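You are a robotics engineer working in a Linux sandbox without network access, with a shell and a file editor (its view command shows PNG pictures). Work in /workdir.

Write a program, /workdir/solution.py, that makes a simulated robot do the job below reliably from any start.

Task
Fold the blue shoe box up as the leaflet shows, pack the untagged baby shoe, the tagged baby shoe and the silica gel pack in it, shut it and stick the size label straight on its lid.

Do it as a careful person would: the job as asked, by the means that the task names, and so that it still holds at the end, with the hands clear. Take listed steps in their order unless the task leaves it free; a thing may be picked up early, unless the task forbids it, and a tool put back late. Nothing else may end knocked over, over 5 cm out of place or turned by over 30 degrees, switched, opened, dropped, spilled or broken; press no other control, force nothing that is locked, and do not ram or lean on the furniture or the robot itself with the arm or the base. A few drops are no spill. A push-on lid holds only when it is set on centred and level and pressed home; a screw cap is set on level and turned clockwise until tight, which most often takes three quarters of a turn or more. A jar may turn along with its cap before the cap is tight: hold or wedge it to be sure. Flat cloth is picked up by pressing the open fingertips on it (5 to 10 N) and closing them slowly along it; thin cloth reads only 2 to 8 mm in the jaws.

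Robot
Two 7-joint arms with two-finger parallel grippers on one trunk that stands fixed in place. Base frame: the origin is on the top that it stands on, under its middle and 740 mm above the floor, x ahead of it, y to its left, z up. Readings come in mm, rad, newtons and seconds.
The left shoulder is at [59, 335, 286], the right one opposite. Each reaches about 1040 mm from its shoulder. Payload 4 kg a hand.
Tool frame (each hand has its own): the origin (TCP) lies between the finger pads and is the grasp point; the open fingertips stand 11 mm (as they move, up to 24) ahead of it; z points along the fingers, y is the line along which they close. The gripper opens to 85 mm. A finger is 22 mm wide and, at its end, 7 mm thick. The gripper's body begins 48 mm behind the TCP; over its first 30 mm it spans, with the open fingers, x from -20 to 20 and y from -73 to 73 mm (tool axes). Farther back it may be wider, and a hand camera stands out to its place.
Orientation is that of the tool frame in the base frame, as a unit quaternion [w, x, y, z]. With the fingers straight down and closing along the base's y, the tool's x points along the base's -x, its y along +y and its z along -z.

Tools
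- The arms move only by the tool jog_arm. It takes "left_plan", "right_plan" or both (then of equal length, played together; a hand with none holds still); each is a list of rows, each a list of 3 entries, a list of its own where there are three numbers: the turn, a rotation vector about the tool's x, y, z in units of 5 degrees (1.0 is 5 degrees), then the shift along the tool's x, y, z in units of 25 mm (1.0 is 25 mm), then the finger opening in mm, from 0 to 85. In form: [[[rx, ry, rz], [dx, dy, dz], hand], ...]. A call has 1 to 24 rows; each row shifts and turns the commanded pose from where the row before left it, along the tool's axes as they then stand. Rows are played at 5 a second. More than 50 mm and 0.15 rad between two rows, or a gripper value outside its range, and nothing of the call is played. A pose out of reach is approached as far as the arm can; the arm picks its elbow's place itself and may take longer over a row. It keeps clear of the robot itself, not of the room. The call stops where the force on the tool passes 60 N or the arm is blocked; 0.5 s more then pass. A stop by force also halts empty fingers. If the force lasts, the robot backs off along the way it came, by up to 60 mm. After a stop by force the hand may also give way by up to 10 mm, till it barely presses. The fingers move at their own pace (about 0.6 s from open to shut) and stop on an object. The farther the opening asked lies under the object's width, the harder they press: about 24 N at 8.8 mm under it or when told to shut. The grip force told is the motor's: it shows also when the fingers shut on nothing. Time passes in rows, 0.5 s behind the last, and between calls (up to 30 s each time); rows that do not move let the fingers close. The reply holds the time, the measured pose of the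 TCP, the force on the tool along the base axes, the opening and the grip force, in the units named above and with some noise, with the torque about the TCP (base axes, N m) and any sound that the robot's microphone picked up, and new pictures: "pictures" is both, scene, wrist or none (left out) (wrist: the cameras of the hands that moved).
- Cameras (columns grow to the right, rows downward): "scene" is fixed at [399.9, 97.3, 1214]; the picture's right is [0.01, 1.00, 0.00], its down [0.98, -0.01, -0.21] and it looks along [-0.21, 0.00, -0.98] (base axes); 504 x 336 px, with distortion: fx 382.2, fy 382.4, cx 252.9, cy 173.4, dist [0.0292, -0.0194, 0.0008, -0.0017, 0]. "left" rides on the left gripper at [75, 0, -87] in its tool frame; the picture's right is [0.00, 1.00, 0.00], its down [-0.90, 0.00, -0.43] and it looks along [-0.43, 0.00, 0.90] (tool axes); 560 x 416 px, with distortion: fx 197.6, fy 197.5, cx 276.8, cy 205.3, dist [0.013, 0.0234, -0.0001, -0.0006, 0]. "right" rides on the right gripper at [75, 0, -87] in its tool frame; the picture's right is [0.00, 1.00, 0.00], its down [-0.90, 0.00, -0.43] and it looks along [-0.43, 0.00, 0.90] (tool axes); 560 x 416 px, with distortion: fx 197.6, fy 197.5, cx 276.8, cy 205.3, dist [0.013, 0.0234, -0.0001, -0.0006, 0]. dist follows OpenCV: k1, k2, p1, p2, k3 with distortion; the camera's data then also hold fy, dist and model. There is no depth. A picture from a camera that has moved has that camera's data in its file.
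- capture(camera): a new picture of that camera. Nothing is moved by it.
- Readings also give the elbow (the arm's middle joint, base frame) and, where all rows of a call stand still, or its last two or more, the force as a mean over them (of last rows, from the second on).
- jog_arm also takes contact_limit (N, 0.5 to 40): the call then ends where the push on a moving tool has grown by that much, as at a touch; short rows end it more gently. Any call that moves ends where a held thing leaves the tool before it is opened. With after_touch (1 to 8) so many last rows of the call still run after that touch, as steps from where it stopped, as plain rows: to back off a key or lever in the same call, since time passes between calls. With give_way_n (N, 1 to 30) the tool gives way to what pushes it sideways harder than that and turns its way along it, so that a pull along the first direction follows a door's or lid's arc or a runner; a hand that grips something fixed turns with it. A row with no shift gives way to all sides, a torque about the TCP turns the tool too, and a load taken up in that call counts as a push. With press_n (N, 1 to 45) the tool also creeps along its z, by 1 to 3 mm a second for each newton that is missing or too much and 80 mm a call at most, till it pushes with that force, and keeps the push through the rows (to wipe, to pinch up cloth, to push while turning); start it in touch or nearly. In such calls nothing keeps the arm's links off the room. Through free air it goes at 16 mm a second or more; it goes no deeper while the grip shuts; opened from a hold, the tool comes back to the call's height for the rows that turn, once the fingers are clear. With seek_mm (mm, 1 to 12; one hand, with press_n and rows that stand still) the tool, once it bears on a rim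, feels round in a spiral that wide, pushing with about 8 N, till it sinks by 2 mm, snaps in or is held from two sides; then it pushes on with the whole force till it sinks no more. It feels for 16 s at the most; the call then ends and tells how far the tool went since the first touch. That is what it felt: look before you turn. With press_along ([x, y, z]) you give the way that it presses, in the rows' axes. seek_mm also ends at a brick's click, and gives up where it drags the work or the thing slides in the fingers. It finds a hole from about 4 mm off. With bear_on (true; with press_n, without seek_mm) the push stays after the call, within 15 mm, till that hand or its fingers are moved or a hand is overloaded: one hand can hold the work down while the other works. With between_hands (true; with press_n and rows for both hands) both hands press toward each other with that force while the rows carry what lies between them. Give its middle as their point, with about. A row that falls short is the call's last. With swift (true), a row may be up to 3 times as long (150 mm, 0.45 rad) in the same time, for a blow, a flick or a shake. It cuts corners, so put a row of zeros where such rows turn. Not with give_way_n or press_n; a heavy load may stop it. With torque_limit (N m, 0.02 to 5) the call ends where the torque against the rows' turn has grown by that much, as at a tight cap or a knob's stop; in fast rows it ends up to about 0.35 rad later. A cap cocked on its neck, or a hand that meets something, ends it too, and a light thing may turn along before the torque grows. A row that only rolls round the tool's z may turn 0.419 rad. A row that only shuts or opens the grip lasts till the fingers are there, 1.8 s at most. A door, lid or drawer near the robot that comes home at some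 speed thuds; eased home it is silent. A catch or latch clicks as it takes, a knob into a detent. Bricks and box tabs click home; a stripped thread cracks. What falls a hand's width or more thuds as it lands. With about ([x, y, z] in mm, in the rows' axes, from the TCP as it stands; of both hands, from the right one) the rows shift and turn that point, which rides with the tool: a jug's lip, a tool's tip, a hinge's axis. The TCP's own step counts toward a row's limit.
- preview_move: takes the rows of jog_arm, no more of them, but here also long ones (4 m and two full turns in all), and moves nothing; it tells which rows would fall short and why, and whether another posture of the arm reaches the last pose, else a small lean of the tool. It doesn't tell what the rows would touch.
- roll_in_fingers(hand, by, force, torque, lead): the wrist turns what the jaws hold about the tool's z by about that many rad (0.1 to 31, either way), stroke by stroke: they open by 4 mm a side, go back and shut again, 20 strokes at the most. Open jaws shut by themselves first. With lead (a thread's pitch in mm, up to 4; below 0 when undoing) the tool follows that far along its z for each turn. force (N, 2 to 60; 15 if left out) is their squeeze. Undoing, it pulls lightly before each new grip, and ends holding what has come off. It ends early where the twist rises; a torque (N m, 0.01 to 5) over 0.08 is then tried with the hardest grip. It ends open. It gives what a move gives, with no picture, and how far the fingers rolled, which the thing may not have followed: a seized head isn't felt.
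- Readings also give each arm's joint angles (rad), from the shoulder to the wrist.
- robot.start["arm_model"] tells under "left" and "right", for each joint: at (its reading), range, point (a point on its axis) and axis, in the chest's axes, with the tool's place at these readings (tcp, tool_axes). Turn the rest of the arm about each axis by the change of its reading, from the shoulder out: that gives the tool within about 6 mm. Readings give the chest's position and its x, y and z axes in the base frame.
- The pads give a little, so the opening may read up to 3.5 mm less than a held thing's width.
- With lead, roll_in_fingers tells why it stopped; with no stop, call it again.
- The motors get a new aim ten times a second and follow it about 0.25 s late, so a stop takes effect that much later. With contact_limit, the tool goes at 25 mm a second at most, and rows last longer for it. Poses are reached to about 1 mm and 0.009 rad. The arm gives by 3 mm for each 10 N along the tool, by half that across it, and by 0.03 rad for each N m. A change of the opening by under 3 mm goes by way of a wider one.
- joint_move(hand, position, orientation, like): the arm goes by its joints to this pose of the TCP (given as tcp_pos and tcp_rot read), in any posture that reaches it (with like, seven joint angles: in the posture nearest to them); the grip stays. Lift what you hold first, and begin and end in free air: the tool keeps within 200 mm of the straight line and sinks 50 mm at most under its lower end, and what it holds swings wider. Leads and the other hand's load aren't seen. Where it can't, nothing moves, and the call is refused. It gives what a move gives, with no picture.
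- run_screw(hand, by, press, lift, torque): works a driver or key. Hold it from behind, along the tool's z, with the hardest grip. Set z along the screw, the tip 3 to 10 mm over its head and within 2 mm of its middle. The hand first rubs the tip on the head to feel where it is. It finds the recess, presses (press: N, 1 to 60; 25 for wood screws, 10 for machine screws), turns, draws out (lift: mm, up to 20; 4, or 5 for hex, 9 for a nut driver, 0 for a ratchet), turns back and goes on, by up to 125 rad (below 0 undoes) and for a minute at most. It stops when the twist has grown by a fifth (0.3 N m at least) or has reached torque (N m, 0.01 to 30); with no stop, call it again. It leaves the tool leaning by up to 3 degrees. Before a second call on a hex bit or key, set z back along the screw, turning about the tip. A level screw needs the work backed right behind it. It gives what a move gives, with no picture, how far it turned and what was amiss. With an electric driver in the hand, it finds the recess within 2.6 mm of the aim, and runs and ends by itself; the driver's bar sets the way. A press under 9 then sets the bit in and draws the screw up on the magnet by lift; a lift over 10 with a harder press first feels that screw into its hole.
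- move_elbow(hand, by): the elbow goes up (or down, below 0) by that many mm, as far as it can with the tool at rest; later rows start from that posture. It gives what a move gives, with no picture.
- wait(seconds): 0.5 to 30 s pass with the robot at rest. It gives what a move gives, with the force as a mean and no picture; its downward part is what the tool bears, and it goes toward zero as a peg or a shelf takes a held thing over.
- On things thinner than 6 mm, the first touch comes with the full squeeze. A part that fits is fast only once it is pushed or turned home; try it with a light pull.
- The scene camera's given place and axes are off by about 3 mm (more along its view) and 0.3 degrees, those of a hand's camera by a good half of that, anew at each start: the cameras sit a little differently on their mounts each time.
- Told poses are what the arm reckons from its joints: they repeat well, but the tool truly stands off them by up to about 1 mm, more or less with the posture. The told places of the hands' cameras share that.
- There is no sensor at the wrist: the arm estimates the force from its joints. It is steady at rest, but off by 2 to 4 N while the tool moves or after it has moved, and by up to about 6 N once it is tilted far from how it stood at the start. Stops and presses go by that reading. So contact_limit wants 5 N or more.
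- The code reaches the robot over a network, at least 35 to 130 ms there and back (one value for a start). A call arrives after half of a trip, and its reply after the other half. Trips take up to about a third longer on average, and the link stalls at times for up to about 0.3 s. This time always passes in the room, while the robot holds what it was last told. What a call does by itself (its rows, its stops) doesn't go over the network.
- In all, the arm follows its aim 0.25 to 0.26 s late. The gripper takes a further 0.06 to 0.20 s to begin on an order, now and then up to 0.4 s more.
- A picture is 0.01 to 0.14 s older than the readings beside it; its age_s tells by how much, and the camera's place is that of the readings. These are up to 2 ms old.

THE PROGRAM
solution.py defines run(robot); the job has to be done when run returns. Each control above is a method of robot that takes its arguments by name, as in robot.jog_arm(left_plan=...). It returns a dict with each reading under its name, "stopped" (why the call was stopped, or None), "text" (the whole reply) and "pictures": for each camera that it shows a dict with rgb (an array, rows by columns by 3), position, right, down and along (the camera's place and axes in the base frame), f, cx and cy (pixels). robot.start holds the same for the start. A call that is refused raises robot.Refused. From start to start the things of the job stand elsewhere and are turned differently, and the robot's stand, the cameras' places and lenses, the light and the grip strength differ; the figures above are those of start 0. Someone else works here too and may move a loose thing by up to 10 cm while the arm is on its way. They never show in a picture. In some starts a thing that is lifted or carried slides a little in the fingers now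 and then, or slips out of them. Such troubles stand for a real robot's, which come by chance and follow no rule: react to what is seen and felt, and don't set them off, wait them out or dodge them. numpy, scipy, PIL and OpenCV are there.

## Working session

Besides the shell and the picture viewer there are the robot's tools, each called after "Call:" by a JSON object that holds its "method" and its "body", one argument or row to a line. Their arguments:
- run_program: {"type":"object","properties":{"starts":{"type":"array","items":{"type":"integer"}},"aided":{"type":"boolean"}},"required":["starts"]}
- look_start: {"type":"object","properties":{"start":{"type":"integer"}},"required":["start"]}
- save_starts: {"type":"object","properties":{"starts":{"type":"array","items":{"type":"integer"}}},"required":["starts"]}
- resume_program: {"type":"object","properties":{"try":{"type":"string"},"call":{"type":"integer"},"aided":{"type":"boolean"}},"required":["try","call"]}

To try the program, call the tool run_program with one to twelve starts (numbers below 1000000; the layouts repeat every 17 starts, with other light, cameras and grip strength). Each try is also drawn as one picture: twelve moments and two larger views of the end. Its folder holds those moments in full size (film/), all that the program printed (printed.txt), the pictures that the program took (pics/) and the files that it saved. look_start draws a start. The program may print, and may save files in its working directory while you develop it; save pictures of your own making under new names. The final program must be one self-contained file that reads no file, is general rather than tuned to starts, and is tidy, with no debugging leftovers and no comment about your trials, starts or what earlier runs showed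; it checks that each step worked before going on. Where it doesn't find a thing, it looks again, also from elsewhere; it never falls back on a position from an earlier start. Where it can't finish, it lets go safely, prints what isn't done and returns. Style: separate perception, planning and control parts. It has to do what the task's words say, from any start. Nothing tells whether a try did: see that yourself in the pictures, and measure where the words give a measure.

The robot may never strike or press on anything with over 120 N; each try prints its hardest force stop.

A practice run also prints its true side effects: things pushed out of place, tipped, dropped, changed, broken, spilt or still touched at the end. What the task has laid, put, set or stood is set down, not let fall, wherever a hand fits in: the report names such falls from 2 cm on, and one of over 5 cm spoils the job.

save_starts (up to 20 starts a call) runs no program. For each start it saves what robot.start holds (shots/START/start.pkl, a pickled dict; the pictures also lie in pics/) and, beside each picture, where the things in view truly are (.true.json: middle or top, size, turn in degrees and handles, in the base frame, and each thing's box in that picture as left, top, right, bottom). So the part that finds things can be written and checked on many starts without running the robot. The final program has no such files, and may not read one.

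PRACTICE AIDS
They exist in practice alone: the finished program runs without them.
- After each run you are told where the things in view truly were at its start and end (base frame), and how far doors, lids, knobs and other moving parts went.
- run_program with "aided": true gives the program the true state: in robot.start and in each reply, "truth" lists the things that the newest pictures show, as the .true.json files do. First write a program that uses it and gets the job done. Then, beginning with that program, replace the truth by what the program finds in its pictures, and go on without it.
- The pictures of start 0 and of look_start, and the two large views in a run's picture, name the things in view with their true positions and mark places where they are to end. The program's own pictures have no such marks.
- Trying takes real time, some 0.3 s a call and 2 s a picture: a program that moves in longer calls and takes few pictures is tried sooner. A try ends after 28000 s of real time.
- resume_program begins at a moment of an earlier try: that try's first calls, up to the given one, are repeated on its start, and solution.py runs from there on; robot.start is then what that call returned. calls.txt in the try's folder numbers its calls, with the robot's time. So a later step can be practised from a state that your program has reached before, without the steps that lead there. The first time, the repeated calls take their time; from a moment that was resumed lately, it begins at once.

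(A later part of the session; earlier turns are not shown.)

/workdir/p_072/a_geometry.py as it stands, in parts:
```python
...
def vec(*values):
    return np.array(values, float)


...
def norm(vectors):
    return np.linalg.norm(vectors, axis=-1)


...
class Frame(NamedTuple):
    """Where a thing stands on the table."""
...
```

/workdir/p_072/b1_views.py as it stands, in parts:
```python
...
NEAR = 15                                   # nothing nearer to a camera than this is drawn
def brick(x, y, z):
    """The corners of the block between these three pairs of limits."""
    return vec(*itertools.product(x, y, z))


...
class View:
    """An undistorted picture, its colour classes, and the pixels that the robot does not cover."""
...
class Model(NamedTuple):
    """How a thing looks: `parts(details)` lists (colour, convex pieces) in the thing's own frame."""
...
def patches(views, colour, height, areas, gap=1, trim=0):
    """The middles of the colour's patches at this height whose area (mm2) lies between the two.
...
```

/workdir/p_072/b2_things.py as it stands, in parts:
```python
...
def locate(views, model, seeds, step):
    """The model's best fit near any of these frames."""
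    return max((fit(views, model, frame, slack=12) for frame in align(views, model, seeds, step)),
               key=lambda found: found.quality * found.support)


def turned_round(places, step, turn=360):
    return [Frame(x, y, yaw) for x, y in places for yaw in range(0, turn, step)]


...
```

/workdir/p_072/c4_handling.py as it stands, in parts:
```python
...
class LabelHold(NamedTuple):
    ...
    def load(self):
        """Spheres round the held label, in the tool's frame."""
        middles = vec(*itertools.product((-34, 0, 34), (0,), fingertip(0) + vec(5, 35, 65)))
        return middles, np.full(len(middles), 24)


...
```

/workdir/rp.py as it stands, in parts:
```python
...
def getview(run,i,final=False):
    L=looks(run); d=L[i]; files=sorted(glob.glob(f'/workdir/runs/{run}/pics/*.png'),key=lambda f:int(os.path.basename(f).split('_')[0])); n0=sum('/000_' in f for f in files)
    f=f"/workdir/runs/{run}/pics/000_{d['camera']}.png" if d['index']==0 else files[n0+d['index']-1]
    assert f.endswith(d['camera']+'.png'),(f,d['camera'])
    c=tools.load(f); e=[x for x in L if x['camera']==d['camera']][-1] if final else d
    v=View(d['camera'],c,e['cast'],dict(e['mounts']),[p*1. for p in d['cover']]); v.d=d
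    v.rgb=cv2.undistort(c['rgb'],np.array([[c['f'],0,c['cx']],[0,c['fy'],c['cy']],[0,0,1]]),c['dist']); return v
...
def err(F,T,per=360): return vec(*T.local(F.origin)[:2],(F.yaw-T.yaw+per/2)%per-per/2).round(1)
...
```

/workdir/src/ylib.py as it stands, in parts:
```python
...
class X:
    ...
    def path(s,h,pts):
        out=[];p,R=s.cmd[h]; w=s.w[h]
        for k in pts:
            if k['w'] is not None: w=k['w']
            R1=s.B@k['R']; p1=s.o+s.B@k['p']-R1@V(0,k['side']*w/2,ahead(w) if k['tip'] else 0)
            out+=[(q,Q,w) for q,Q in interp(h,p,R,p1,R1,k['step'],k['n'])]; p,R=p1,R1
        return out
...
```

View /workdir/v/a.png

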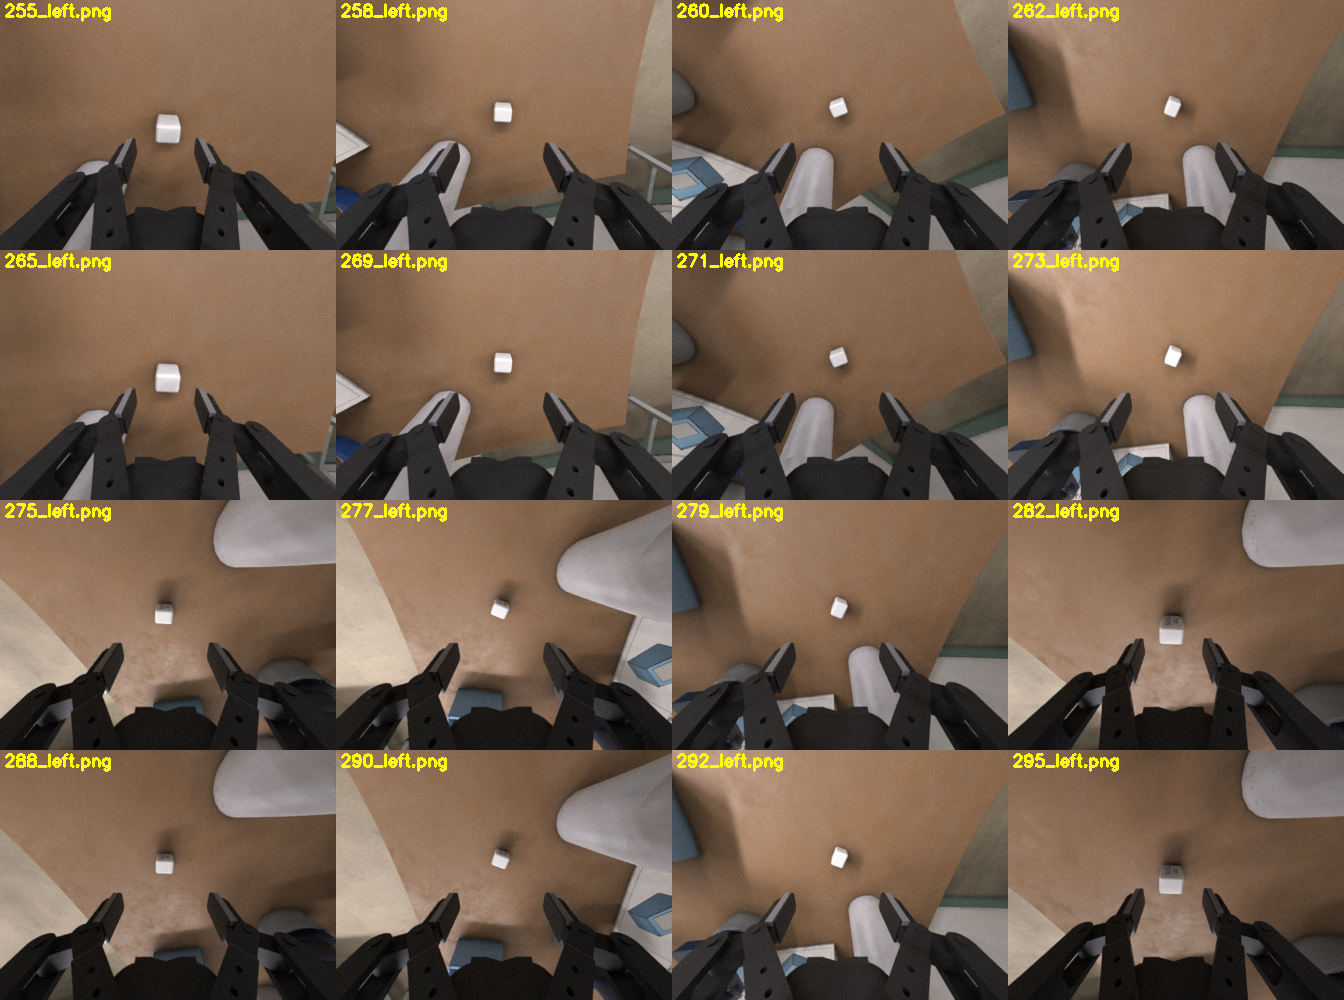

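```bash
cd /workdir; python - <<'E'
import glob,os,cv2,numpy as np
L=[]
for p in ['233_left','235_left','238_left','245_left','247_left','249_left','251_left','229_scene']:
    im=cv2.resize(cv2.imread(f'/workdir/runs/073_start144/pics/{p}.png'),(336,250)); cv2.putText(im,p,(4,16),0,0.55,(0,255,255),2); L.append(im)
cv2.imwrite('/workdir/v/a.png',np.vstack([np.hstack(L[i:i+4]) for i in range(0,8,4)]))
E
sed -n 195,210p runs/073_start144/calls.txt | tr '\n' ';'; cat p/b2_things.py
```

```text
195 390.6 s capture;196 390.7 s capture;197 392.2 s jog_arm;198 396.1 s jog_arm;199 398.8 s jog_arm;200 398.9 s capture;201 403.1 s jog_arm;202 403.1 s capture;203 404.7 s jog_arm;204 405.8 s jog_arm;205 405.8 s capture;206 408.5 s jog_arm;207 410.6 s jog_arm;208 413.8 s jog_arm;209 420.9 s jog_arm;210 423.7 s jog_arm;
# ======================================================================================
# Perception: the things of the job
# ======================================================================================

def box_model(folds, loose=None):
    """The box with these crease angles; `loose` tells how far some of them may be off."""
    def parts(details):
        angles = {**folds, **details}
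        under, over = panel_outlines(angles, 0), panel_outlines(angles, CARD)
        return [('card', [np.vstack([under[name], over[name]]) for name in PANELS])]

    return Model(parts, {name: (folds.get(name, 0), spread) for name, spread in (loose or {}).items()})


def mirrored(*points):
    return vec(*((s * x, y, z) for x, y, z in points for s in (1, -1)))


SHOE_FRONT = mirrored((6, 67, 4), (15, 64, 5), (22, 57, 4), (27, 44, 3), (28, 26, 2), (25, 3, 4), (9, 56, 29),
                      (21, 46, 25), (24, 14, 39), (25, 0, 41), (14, 15, 49))
SHOE_BACK = mirrored((25, 9, 3), (23, -31, 2), (21, -49, 2), (10, -59, 4), (18, -3, 50), (20, -13, 48), (20, -38, 45),
                     (15, -49, 51), (8, -54, 54))
SHOE_OPENING = mirrored((7, -9, 56), (13, -15, 51), (14, -31, 44), (12, -43, 49), (6, -48, 54))
SHOE_LEATHER = mirrored((0, 55, 29), (10, 50, 30), (20, 35, 28), (22, 20, 32), (10, 4, 50), (20, 4, 42), (22, -20, 35))
SHOE_TAG = vec(*itertools.product(range(-10, 11, 5), range(14, 39, 6), (52,)))


def thing_model(name, level=0):
    """A shoe, the gel pack or the label on its feeder, standing at this level."""
    if name == GEL:
        parts = [('pale', [np.vstack([brick((-20, 20), (-12, 12), (2, 23)), brick((-17, 17), (-15, 15), (2, 23))])])]
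    elif name == LABEL:
        parts = [('white', [brick((-51, 51), (-46, 46), (LABEL_HEIGHT,))]),
                 ('grey', [brick((-57, 57), (46, 95), (LABEL_HEIGHT,))])]
    else:
        parts = [('shoe', [SHOE_FRONT, SHOE_BACK]), ('dark', [SHOE_OPENING])]
    return Model(lambda _: [(colour, [piece + (0, 0, level) for piece in pieces]) for colour, pieces in parts])


def lid_label_model(level):
    return Model(lambda _: [('white', [brick((-51, 51), (-46, 46), (level,))])])


def held_label_model(fingertips, slope, grip):
    """The label hanging at about this slope from the fingertips, which pinch it `grip` inside its edge."""
    def parts(details):
        slip = Frame(details['x'], details['y'], details['yaw'])
        flat = slip.place(brick((-51, 51), (-46, 46), (0,))) + (0, 46 - grip, 0)
        return [('white', [fingertips + flat @ lean(BACK, details['slope']).T])]

    return Model(parts, {'x': (0, 8), 'y': (0, 6), 'yaw': (0, 10), 'slope': (slope, 10)})


def mean_share(views, points, colour, unseen=0.5):
    """Which share of these points has the colour, or `unseen` where no view shows them."""
    shares = [share for share in (view.share(points, colour) for view in views) if share is not None]
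    return np.mean(shares) if shares else unseen


def locate(views, model, seeds, step):
    """The model's best fit near any of these frames."""
    return max((fit(views, model, frame, slack=12) for frame in align(views, model, seeds, step)),
               key=lambda found: found.quality * found.support)


def turned_round(places, step, turn=360):
    return [Frame(x, y, yaw) for x, y in places for yaw in range(0, turn, step)]


def find_blank(views):
    fits = [locate(views, box_model({}), [seed.frame(Frame(0, -55, 0)) for seed in turned_round([middle], 15)], 24)
            for middle in patches(views, 'card', CARD, (25000, 200000), 3)[:2]]
    return max((found for found in fits if found.quality > 0.45), key=lambda found: found.support, default=None)


def score_thing(name, found, views):
    """How surely, from 0 to 1, a fit is this thing."""
    if name == GEL:
        ring = vec(*((36 * cos(angle), 32 * sin(angle), 0) for angle in range(0, 360, 15)))
        free = max(view.share(found.frame.place(ring), 'pale') is not None
                   and 1 - view.share(found.frame.place(ring), 'pale') for view in views)
        return found.quality * min(1, found.support / 25) * min(1, free / 0.6)
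    outline = min(1, found.quality / 0.65) * min(1, found.support / 40)
    if name == LABEL:
        feeder_top = vec(*itertools.product(range(-45, 46, 15), (58, 70, 82), (LABEL_HEIGHT,)))
        grey = mean_share(views, found.frame.place(feeder_top), 'grey', unseen=max(0.35, found.quality - 0.28))
        return outline * min(1, grey / 0.7)
    tag = mean_share(views, found.frame.place(SHOE_TAG), 'white')
    leather = mean_share(views, found.frame.place(SHOE_LEATHER), 'orange')
    right_shoe = np.interp(tag, (0.15, 0.65), (0.4, 1) if name == TAGGED else (1, 0.25))
    return outline * min(1, 0.2 + leather / 0.15) * right_shoe


def find_thing(name, views, hints=()):
    """Fits that may be this thing, with their scores, the likeliest first. Hints are frames worth trying."""
    if name == GEL:
        middles, step = patches(views, 'white', 20, (300, 4000), 2)[:8], 6
        seeds = [turned_round([middle], 30, 180) for middle in middles]
    elif name == LABEL:
        middles, step = patches(views, 'white', LABEL_HEIGHT, (1000, 5000), trim=4)[:3], 12
        middles += [middle for middle in patches(views, 'white', LABEL_HEIGHT, (2500, 16000))[:5]
                    if all(norm(middle - known) > 20 for known in middles)]
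        seeds = [turned_round([middle], 15) for middle in middles]
    else:
        middles, step = patches(views, 'orange', 30, (400, 24000), 3)[:4], 10
        seeds = [turned_round(middle + vec(*itertools.product((-30, 0, 30), repeat=2)), 30) for middle in middles]
    fits = [locate(views, thing_model(name), group, step) for group in seeds + [[hint] for hint in hints]]
    return sorted(((found, score_thing(name, found, views)) for found in fits),
                  key=lambda entry: -entry[1] * entry[0].quality ** 0.1)


def lies_in_box(name, frame, view):
    """Whether the thing hides the box's floor at this place."""
    if name == GEL:
        top = vec(*itertools.product((-10, 0, 10), (-7, 0, 7), (CARD + GEL_SIZE[2],)))
        return mean_share([view], frame.place(top), 'pale', unseen=0) > 0.3
    return mean_share([view], frame.place(np.vstack([SHOE_LEATHER, SHOE_OPENING])), 'card', unseen=1) < 0.35


def likeliest_fold(views, frame, folds, crease, angles):
    """That one of the angles at which the crease makes the box look most like the views."""
    def agreement(angle):
        pieces = box_model({**folds, crease: angle}).placed(frame)[0][1]
        return sum(view.agreement(pieces, 'card') for view in views) - 3 * abs(angle - folds.get(crease, 0))

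    return max(angles, key=agreement)


def front_ear_fold(view, frame, side):
    """A front ear's angle. The flutes show as a ripple along its cut edges, even where it stands before other card."""
    def ripple(one, two):
        pixels = view.project(np.linspace(one, two, int(norm(two - one) / 0.7)))
        light = view.sample(view.light, pixels)
        return np.minimum(np.abs(light - ndimage.gaussian_filter1d(light, 4)), 0.1) * view.sees(pixels)

    def evidence(angles):
        corners = frame.place(panel_outlines({'front': angles[0], ('front ear', side): angles[1]})['front ear', side])
        return np.concatenate([ripple(corners[4], corners[3]), ripple(corners[3], corners[2])]).mean()

    return max(itertools.product(range(74, 97, 2), range(-15, 104, 4)), key=evidence)[1]


def thing_shape(name, frame):
    """Convex pieces that cover a thing generously."""
    return [frame.place(brick(*zip(-vec(*size) / 2 - 10, vec(*size) / 2 + 10)) + middle)
            for middle, size in thing_blocks(name)]


class TableMap:
    """Where the table top is, and what stands on it besides the known things."""
    LAYERS = ((0, 40), (40, 90), (90, 150), (150, 210), (210, 285))

    def __init__(self, views, known):
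        seen, card = from_above(views, 'card', 0)
        blank = card > 0.5 * seen
        views = [view.without(known) for view in views]
        seen, wood = from_above(views, 'wood', 0)
        bare = ndimage.binary_opening(wood > 0.5 * seen, np.ones((5, 5)))
        labels, _ = ndimage.label(ndimage.binary_dilation(bare | blank, iterations=10))
        sizes = np.bincount(labels[bare], minlength=1)
        i, j = np.nonzero(bare & (sizes[np.minimum(labels, len(sizes) - 1)] > 0.2 * sizes.max()))
        if len(i) < 100:
            raise Trouble('the table was not seen')
        self.edges = ConvexHull(np.column_stack([GRID_X[i], GRID_Y[j]])).equations
        cells = np.stack(np.broadcast_arrays(GRID_X[:, None], GRID_Y), -1)
        solid = (seen > 0) & (self.inside(cells) > 15)
        self.gaps = []
        for low, _ in self.LAYERS:
            solid = ndimage.binary_opening(solid & (from_above(views, 'wood', low)[1] == 0), np.ones((7, 7)))
            gap = ndimage.distance_transform_edt(~solid) - ndimage.distance_transform_edt(solid)
            self.gaps.append(gap * CELL if solid.any() else np.full(solid.shape, 1e3))

    def inside(self, points):
        """How far the points lie inside the table's edge."""
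        return -(points[..., :2] @ self.edges[:, :2].T + self.edges[:, 2]).max(-1)

    def to_clutter(self, points):
        i, j = (np.clip(np.round((points[:, axis] - grid[0]) / CELL), 0, len(grid) - 1).astype(int)
                for axis, grid in enumerate((GRID_X, GRID_Y)))
        beyond = np.array([(gap[i, j], points[:, 2] - high) for gap, (_, high) in zip(self.gaps, self.LAYERS)])
        return (np.linalg.norm(np.maximum(beyond, 0), axis=1) + np.minimum(beyond.max(1), 0)).min(0)
```

View /workdir/v/a.png

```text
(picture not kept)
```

```bash
cd /workdir; grep -n "GEL" p/*.py; sed -n '/^class Grasp/,/^def choose_packing/p' p/c4_handling.py
```

```text
p/a_geometry.py:240:UNTAGGED, TAGGED, GEL, LABEL = 'untagged shoe', 'tagged shoe', 'silica gel pack', 'size label'
p/a_geometry.py:241:SHOE_SIZE, GEL_SIZE, FEEDER_SIZE = (54, 135, 62), (40, 30, 25), (120, 118, 75)
p/a_geometry.py:250:    size = GEL_SIZE if name == GEL else SHOE_SIZE
p/b2_things.py:31:    if name == GEL:
p/b2_things.py:79:    if name == GEL:
p/b2_things.py:97:    if name == GEL:
p/b2_things.py:115:    if name == GEL:
p/b2_things.py:116:        top = vec(*itertools.product((-10, 0, 10), (-7, 0, 7), (CARD + GEL_SIZE[2],)))
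p/c4_handling.py:69:        if name == GEL:
p/c4_handling.py:100:    return min(((toes, {UNTAGGED: row, TAGGED: -row, GEL: 0}) for toes in (1, -1) for row in (1, -1)), key=cost)
p/c4_handling.py:178:        for name in (UNTAGGED, TAGGED, GEL):
p/c4_handling.py:189:    middles, radius = (vec((0, 0, 12)), 24) if name == GEL else (vec(*((0, y, 30) for y in (-40, 0, 40))), 31)
p/d2_cell.py:148:        for name in (UNTAGGED, TAGGED, GEL, LABEL):
p/d2_cell.py:166:                turned = name == GEL and abs(wrap(frame.yaw - hint.yaw)) > 90
p/e_job.py:297:    if not (grasp.shut.width + 2 < width < grasp.shut.width + 10 if name == GEL else 4 < width < 14):
p/e_job.py:494:                *((f'pack the {name}', lambda name=name: self.pack(name)) for name in (UNTAGGED, TAGGED, GEL)),
class Grasp(NamedTuple):
    """How a hand takes a thing (its own frame) and where it puts it down (the box's frame)."""
    cost: float
    hand: str
    open: Way
    shut: Way
    loose: Way
    slot: Frame

    def above(self):
        return self.open.drawn_back(110)

    def near(self):
        return self.open.drawn_back(50)

    def over_slot(self, height, **pace):
        """The shut hand in the box's frame, with the thing this high over the table."""
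        return self.slot.way(self.shut.shifted((0, 0, height), **pace))

    def at_thing(self, frame):
        return [frame.way(way) for way in (self.above(), self.near(), self.open, self.shut)]

    def at_slot(self, frame):
        return [frame.way(way) for way in (self.over_slot(105), *self.leave(4))]

    def leave(self, level):
        loose = self.slot.way(self.loose.shifted((0, 0, level)))
        return [loose._replace(rows=3), loose.drawn_back(45, step=15), loose.drawn_back(45).shifted((0, 0, 80))]


def grasp_choices(name, toes, row):
    """Effort, waypoints (open, shut, loose) and slot of each grasp, for shoes whose toes point to side `toes`.

    A shoe is pinched by that side of its collar which will face the middle of the box, and lies in
    the front or the back row (-1, +1). The gel pack lies ahead of the toes, clear of where the lid's wing comes down.
    """
    for tilt in (0, 15, -15, 30, -30):
        if name == GEL:
            for camera, turn in itertools.product(range(0, 360, 90), (0, 180)):
                R, width = lean(camera, tilt) @ down(camera), 40 if camera % 180 else 30
                slot = Frame(toes * 68, -2, turn - camera)
                if tilt * cos(turn) * toes <= 0:
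                    yield (abs(tilt) + 8 * (width == 30),
                           [tips_at((0, 0, 9 + 6 * sin(abs(tilt))), R, width + play) for play in (22, -6, 8)], slot)
        else:
            for camera in (FRONT, BACK):
                z = 36 if tilt else 32
                point = (16 * toes * row, -29.5 - (52 - z) * sin(tilt) / cos(tilt), z)
                ways = [tips_at(point, lean(BACK, tilt) @ down(camera), width) for width in (22, 0, 18)]
                yield abs(tilt), ways, Frame(-21 * toes, 27.2 * row, -90 * toes)


def choose_grasp(name, frame, toes, row, box, around):
    """The handiest grasp of a thing that stands at `frame` amid the solids `around`."""
    walls, choices = box_solids(box, OPEN_BOX) + STAND, []
    for hand, (effort, ways, slot) in itertools.product(HANDS, grasp_choices(name, toes, row)):
        grasp = Grasp(effort, hand, *ways, slot)
        choices.append(grasp._replace(cost=effort + awkwardness(hand, grasp.at_thing(frame), around)
                                      + awkwardness(hand, grasp.at_slot(box), walls, 0)))
    return min(choices, key=by_cost)


def choose_packing(things, box, around):
```

```bash
cd /workdir; mkdir -p /tmp/hold; sed -i "s#^dirs=.*#dirs=[d for d in sorted(glob.glob(f'/workdir/runs/{run}_start*')) if 'Stopped' not in open(d+'/printed.txt').read()]#" /tmp/mont.py; python /tmp/mont.py 073; grep -h "pick_up" runs/070*/log.txt | grep "w[23][0-9]\.\|w4[0-9]\." | awk '{print $(NF-1)}' | sort | uniq -c | tr '\n' ' '
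```

```text
      8 w21.6       2 w21.8       2 w21.9       5 w22.0      18 w22.1       6 w22.3       2 w22.4       4 w22.5       1 w29.9       2 w30.0       1 w30.1       1 w39.9       4 w40.0       1 w40.1 
```

View /workdir/v/ends.png

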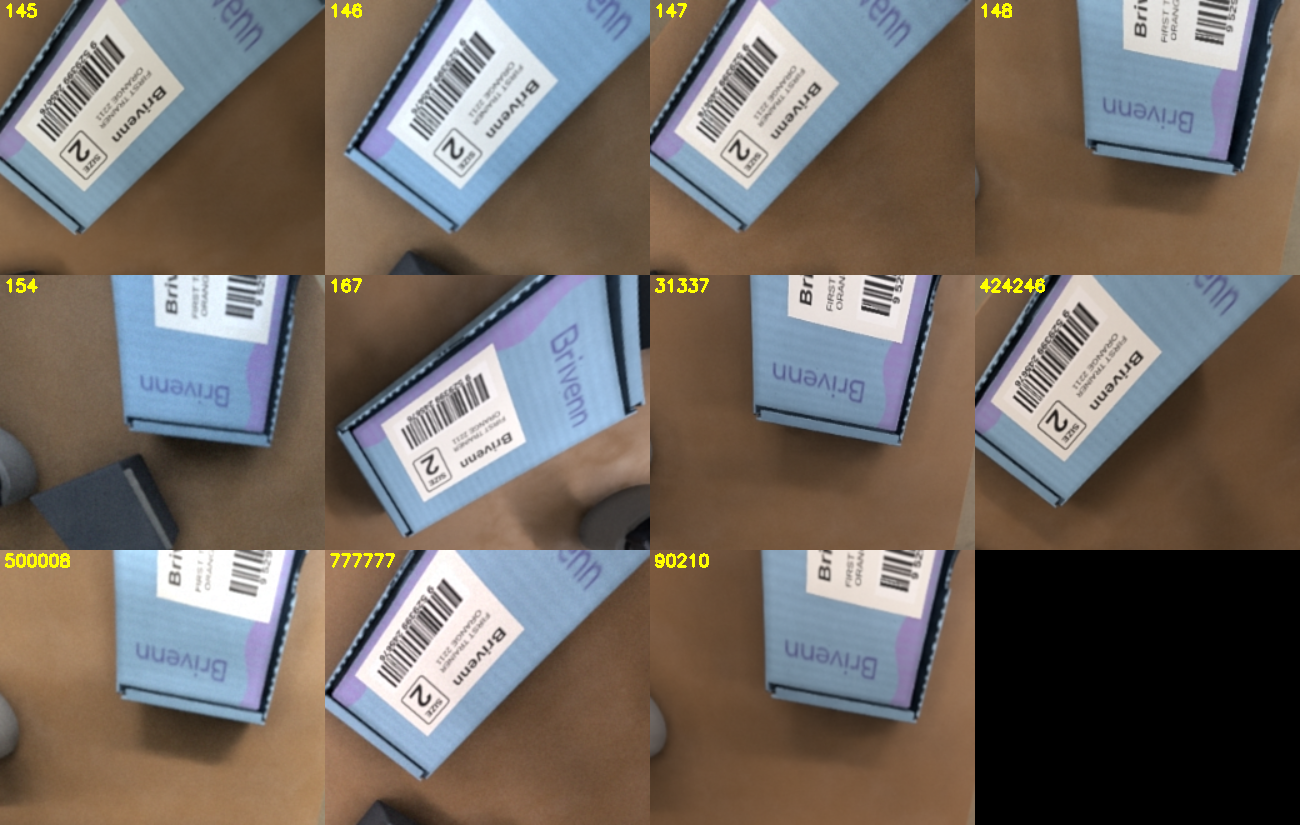

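View /workdir/v/ins.png

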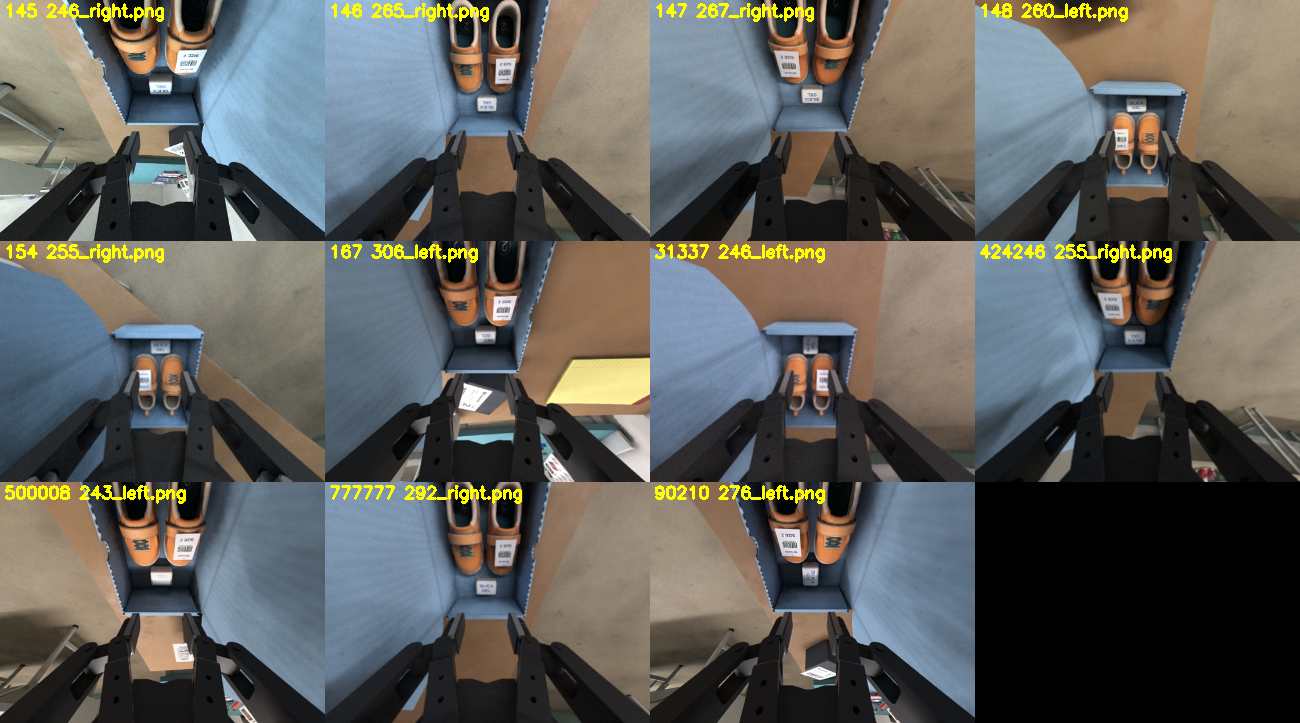

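```bash
cd /workdir; grep -n "thing_model(" p/*.py; sed -n '/^class Eyes/,$p' p/*.py | head -45; sed -n '/^class Fit/,/^def align/p' p/b1_views.py | head -110; cat rp.py | head -30; cat runs/073_start144/pics/255_left.json
```

```text
p/b2_things.py:29:def thing_model(name, level=0):
p/b2_things.py:108:    fits = [locate(views, thing_model(name), group, step) for group in seeds + [[hint] for hint in hints]]
p/d2_cell.py:173:        found = fit([self.eyes.view(hand)], thing_model(name), self.things[name], slack=8)
class Eyes:
    """Takes pictures, and keeps what has been learnt of each camera: its colour cast and how it is mounted."""

    def __init__(self, arms):
        self.arms, self.casts, self.mounts, self.latest = arms, {}, {}, {}

    def view(self, camera, picture=None):
        picture = picture or self.arms.picture(camera)
        self.latest[camera] = View(camera, picture, self.casts.get(camera, 0), self.mounts,
                                   robot_shape(self.arms, camera))
        return self.latest[camera]

    def views(self, cameras):
        return [self.view(camera) for camera in cameras]

    def balance(self, views):
        """Take each camera's colour cast from the commonest blue in its views, which is the card's."""
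        for camera in {view.camera for view in views}:
            blues = np.concatenate([view.warmth[view.open & view.plain & (view.warmth < -0.15) & (view.light > 4.7)]
                                    for view in views if view.camera == camera])
            if len(blues) > 1000:
                counts, warmths = np.histogram(blues, np.arange(-0.7, -0.14, 0.01))
                self.casts[camera] = warmths[ndimage.gaussian_filter1d(counts * 1., 1.5).argmax()] + 0.005 - CARD_WARMTH
        for view in views:
            view.colour = view.classes(self.casts.get(view.camera, 0))


class Model(NamedTuple):
    """How a thing looks: `parts(details)` lists (colour, convex pieces) in the thing's own frame."""
    parts: object
    details: dict = {}                      # name: (expected value, spread)

    def placed(self, frame, details=None):
        details = details or {name: value for name, (value, _) in self.details.items()}
        turn, origin = spin(frame.yaw).T, frame.origin
        return [(colour, [piece @ turn + origin for piece in pieces]) for colour, pieces in self.parts(details)]


class Fit(NamedTuple):
    frame: Frame
    details: dict
    quality: float                          # the share of the visible outline that lies on an edge
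    support: int                            # the number of probes that do


class Fit(NamedTuple):
    frame: Frame
    details: dict
    quality: float                          # the share of the visible outline that lies on an edge
    support: int                            # the number of probes that do


def align(views, model, seeds, step):
from ptest import *
import zlib,functools
exec(open('/workdir/p/d2_cell.py').read())
@functools.lru_cache(8)
def looks(run): return pickle.loads(zlib.decompress(open(f'/workdir/runs/{run}/looks.z','rb').read()))
def getview(run,i,final=False):
    L=looks(run); d=L[i]; files=sorted(glob.glob(f'/workdir/runs/{run}/pics/*.png'),key=lambda f:int(os.path.basename(f).split('_')[0])); n0=sum('/000_' in f for f in files)
    f=f"/workdir/runs/{run}/pics/000_{d['camera']}.png" if d['index']==0 else files[n0+d['index']-1]
    assert f.endswith(d['camera']+'.png'),(f,d['camera'])
    c=tools.load(f); e=[x for x in L if x['camera']==d['camera']][-1] if final else d
    v=View(d['camera'],c,e['cast'],dict(e['mounts']),[p*1. for p in d['cover']]); v.d=d
    v.rgb=cv2.undistort(c['rgb'],np.array([[c['f'],0,c['cx']],[0,c['fy'],c['cy']],[0,0,1]]),c['dist']); return v
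def cls(v,c):
    w=copy.copy(v); w.rgb=np.uint8(np.clip(v.colour[c]*100+128+40*np.sign(v.colour[c]),0,255))[...,None].repeat(3,2); return w
def err(F,T,per=360): return vec(*T.local(F.origin)[:2],(F.yaw-T.yaw+per/2)%per-per/2).round(1)
def label(im,t): cv2.putText(im,str(t),(5,18),0,.6,(255,255,0),2); return im
def show(run,ids,cols=3,z=1,cover=False): mosaic([label(draw(getview(run,i),z=z,cover=cover),i) for i in ids],cols)
{"position": [236.9, -185.3, 163.4], "right": [0.9429, -0.3332, 0.0013], "down": [-0.3008, -0.8498, 0.4328], "along": [-0.1431, -0.4084, -0.9015], "f": 197.6, "cx": 276.8, "cy": 205.3, "fy": 197.5, "dist": [0.013, 0.0234, -0.0001, -0.0006, 0], "model": "radial", "age_s": 0.031}
```

```bash
cd /workdir; cat > /tmp/g.py <<'E'
import sys; sys.path.insert(0,'/workdir')
from rp import *
import re,time
def gel_model(size):
    x,y,z=size[0]/2,size[1]/2,size[2]
    return Model(lambda _:[('pale',[np.vstack([brick((-x,x),(3-y,y-3),(2,z-2)),brick((3-x,x-3),(-y,y),(2,z-2))])])])
S=((40,30,25),(40,25,30),(30,25,40))
def trial(v,seed,T,tag):
    out=[]
    for s in S:
        f=locate([v],gel_model(s),turned_round([seed],30,180),6)
        out.append('q%.2f n%3d e%s'%(f.quality,f.support,err(f.frame,T,90)))
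    print(tag,' | '.join(out),flush=True)
T=Frame(214,-257,-3)
for n in (245,247,249,251,255,258,265,275,277,282,295):
    c=tools.load(f'/workdir/runs/073_start144/pics/{n}_left.png'); v=View('left',c,0,{},[])
    m=min(patches([v],'white',20,(300,4000),2)[:8] or [vec(214,-257)],key=lambda m:norm(m-vec(214,-257)))
    trial(v,m,T,n)
for run in sorted(os.listdir('/workdir/runs')):
    if run.startswith(('070',)):
        for l in open(f'/workdir/runs/{run}/log.txt'):
            m=re.match(r'  (SEE|NEAR)#(\d+) silica gel pack (True|q)',l)
            if m:
                v=getview(run,int(m.group(2))); t=v.d['truth'].get('silica gel pack')
                if t: trial(v,vec(*t['centre'][:2])+(2,-2),Frame(*t['centre'][:2],t['yaw']),run[-3:]+m.group(1)+' z%d'%t['centre'][2])
E
time python /tmp/g.py
```

```text
245 q0.91 n 53 e[ -3.9   3.1 -21.2] | q0.62 n 34 e[ -3.7   3.8 -20.3] | q1.00 n 53 e[  0.2   2.  -19.8]
247 q0.69 n 29 e[ -4.6  -2.3 -16.9] | q0.38 n 15 e[-0.2 -1.3  5.2] | q1.00 n 39 e[ -0.5   0.4 -19.8]
249 q0.71 n 27 e[ -4.8  -0.1 -20.6] | q0.50 n 18 e[ -4.9  -1.  -21.3] | q1.00 n 33 e[ -0.4   1.5 -20. ]
251 q0.97 n 36 e[ -3.    2.4 -17.1] | q0.80 n 28 e[ -3.7   3.  -19.7] | q1.00 n 33 e[  0.4   2.3 -21.2]
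255 q0.52 n 29 e[ -0.8  -5.4 -13.1] | q0.40 n 23 e[ -2.   -2.2 -37.5] | q1.00 n 54 e[ -0.1   0.1 -19.5]
258 q0.71 n 30 e[  1.3  -3.9 -20.7] | q0.44 n 18 e[ -3.7  -1.7 -29.4] | q1.00 n 38 e[ -0.4   0.8 -19.5]
265 q0.52 n 29 e[ -1.2  -5.6 -13.7] | q0.37 n 21 e[-1.8 -4.   1.1] | q1.00 n 53 e[ -0.3   0.1 -19.4]
275 q0.74 n 31 e[  5.2   7.5 -19.2] | q0.41 n 17 e[ 6.5  2.4 -8.3] | q1.00 n 39 e[  2.9   0.7 -19.6]
277 q0.71 n 27 e[  1.1   5.5 -21.7] | q0.58 n 21 e[  1.    5.8 -22.2] | q1.00 n 33 e[  2.9   1.5 -20.3]
282 q0.48 n 27 e[  5.    7.6 -19.7] | q0.39 n 21 e[  5.3   3.2 -43. ] | q0.96 n 53 e[  2.7   1.1 -19.1]
295 q0.46 n 26 e[  4.1   7.3 -18.3] | q0.36 n 19 e[  4.7   2.5 -40.1] | q0.96 n 53 e[  1.6   1.  -18. ]
119SEE z13 q1.00 n 37 e[ 2.1 -0.  -0.4] | q1.00 n 36 e[2.  0.9 0.6] | q0.73 n 24 e[ 5.8  3.  -0.8]
119SEE z13 q1.00 n 40 e[ 2.   1.3 -0.2] | q0.62 n 25 e[  0.3   1.5 -13.9] | q0.88 n 35 e[-4.9  1.3 -0.1]
119NEAR z13 q1.00 n 47 e[ 2.1  0.2 -0.3] | q0.53 n 24 e[ 1.3  0.3 12.6] | q0.88 n 43 e[-6.2  0.  -2.3]
120SEE z13 q1.00 n 38 e[-0.4 -0.7 -0.1] | q1.00 n 36 e[-0.8  0.4  2.2] | q0.70 n 23 e[2.5 2.3 0.3]
120SEE z13 q1.00 n 42 e[-0.3 -1.1 -0.2] | q1.00 n 40 e[-0.3  0.2 -0.8] | q0.76 n 28 e[4.2 2.4 0.5]
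120NEAR z13 q1.00 n 58 e[-0.3 -0.8  0. ] | q1.00 n 57 e[-0.3  1.  -0.3] | q0.53 n 29 e[-4.3  4.9  0.8]
121SEE z13 q1.00 n 39 e[ 0.7 -1.   0.7] | q0.97 n 37 e[ 2.1 -2.2  3.2] | q0.72 n 26 e[ 4.6 -4.5  1.4]
121SEE z13 q1.00 n 44 e[-0.5 -0.2 -0.2] | q1.00 n 44 e[-0.5 -3.5  0. ] | q0.43 n 20 e[  0.  -15.5  30.1]
121NEAR z13 q1.00 n 55 e[-0.1 -0.1  0.1] | q1.00 n 53 e[-0.2 -4.3 -0.3] | q0.37 n 19 e[ -1.5 -14.2 -41.7]
122SEE z13 q1.00 n 38 e[ 0.4 -0.   1.4] | q0.75 n 27 e[ 1.4 -0.9  7.6] | q0.73 n 24 e[-2.3 -2.4  3.4]
123SEE z13 q1.00 n 40 e[-1.8 -0.1 -0.9] | q1.00 n 38 e[-1.3 -1.9 -0.2] | q0.70 n 26 e[ 4.3 -4.9 -4.6]
124SEE z13 q1.00 n 38 e[ 0.1 -0.7  0.3] | q0.89 n 32 e[0.6 0.7 0.2] | q0.70 n 23 e[5.7 1.9 2.1]
124SEE z13 q1.00 n 38 e[ 0.  -0.3  0.4] | q0.68 n 26 e[-0.3 -0.8  1.2] | q0.70 n 23 e[ 5.8 -0.3  0.1]
124NEAR z13 q1.00 n 54 e[-0.2 -0.2  0.4] | q0.55 n 29 e[-1.1  0.1 -7. ] | q0.67 n 33 e[ 2.8 -0.2  0.1]
125SEE z13 q1.00 n 37 e[-0.4  0.8 -0.8] | q1.00 n 36 e[-0.1  1.8 -0.3] | q0.67 n 22 e[-3.5  4.   0.3]
125SEE z13 q1.00 n 42 e[ 0.6  1.1 -0.6] | q0.70 n 28 e[ 1.8 -1.   0.3] | q0.86 n 31 e[4.1 0.7 0.5]
125NEAR z13 q1.00 n 56 e[ 2.1  1.4 -0.2] | q0.40 n 23 e[ 5.   2.1 -2.2] | q0.85 n 47 e[ 7.2  0.9 -2.8]
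126SEE z13 q1.00 n 38 e[-0.4 -0.1  0.6] | q0.69 n 25 e[ 0.6 -0.3  6.3] | q0.85 n 28 e[ 2.9 -1.2  4.4]
126SEE z13 q1.00 n 42 e[ 0.2  0.6 -0.3] | q1.00 n 41 e[ 0.2 -0.6 -0.6] | q0.76 n 28 e[ 4.7 -2.9  0.1]
126NEAR z13 q1.00 n 59 e[ 0.2  0.7 -0.1] | q1.00 n 57 e[ 0.2 -0.9  0.4] | q0.54 n 30 e[ 4.  -5.4  0.7]
127SEE z13 q1.00 n 40 e[-0.7 -0.5  1.5] | q1.00 n 39 e[-1.9  1.   4. ] | q0.68 n 25 e[-5.2  3.   3. ]
127SEE z13 q1.00 n 36 e[-0.2 -0.1  0.5] | q0.65 n 22 e[-1.7  0.  14. ] | q0.89 n 32 e[-7.8 -0.3 -1.3]
127NEAR z13 q1.00 n 40 e[-1.   0.1  0.6] | q0.63 n 26 e[-2.3  0.3 13.6] | q0.91 n 39 e[-9.4 -0.4 -1.9]
129SEE z13 q1.00 n 36 e[ 0.4  0.7 -1. ] | q0.69 n 25 e[-0.6  2.6 -2.5] | q0.73 n 24 e[-7.2  0.9 -0.7]
129SEE z13 q1.00 n 42 e[-0.8  0.6  0.3] | q1.00 n 41 e[-0.7 -0.5  0.8] | q0.76 n 28 e[ 4.1 -2.6  0.1]
129NEAR z13 q1.00 n 59 e[-1.   0.8  0. ] | q1.00 n 57 e[-1.  -0.8  0.1] | q0.54 n 30 e[ 2.7 -5.   1.2]
133SEE z13 q1.00 n 37 e[-0.1  1.2  0.1] | q1.00 n 36 e[-0.2  0.6 -0.9] | q0.73 n 24 e[-4.9 -1.9 -1. ]
133SEE z13 q1.00 n 42 e[-0.7  1.1  0.5] | q1.00 n 42 e[-0.7 -1.   0.4] | q0.42 n 17 e[ -2.6  -5.1 -18.4]
133NEAR z13 q1.00 n 54 e[-0.6  1.3  0.6] | q1.00 n 59 e[-0.6 -1.5  0.9] | q0.37 n 22 e[ -0.3 -12.6  29.8]
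134SEE z13 q1.00 n 38 e[-1.8  0.5  0.5] | q0.94 n 34 e[-2.7  1.4  3.6] | q0.73 n 24 e[1.6 3.1 0.9]
134SEE z13 q1.00 n 42 e[-1.4  0.1  0.4] | q1.00 n 42 e[-1.4  2.2  0.5] | q0.35 n 14 e[ -3.3   7.9 -26. ]
134NEAR z13 q1.00 n 54 e[-0.9  0.5 -0. ] | q1.00 n 59 e[-0.9  3.3  0.4] | q0.33 n 19 e[ -1.2  14.6 -26.5]
real	0m8.582s
user	0m8.605s
sys	0m0.287s
```

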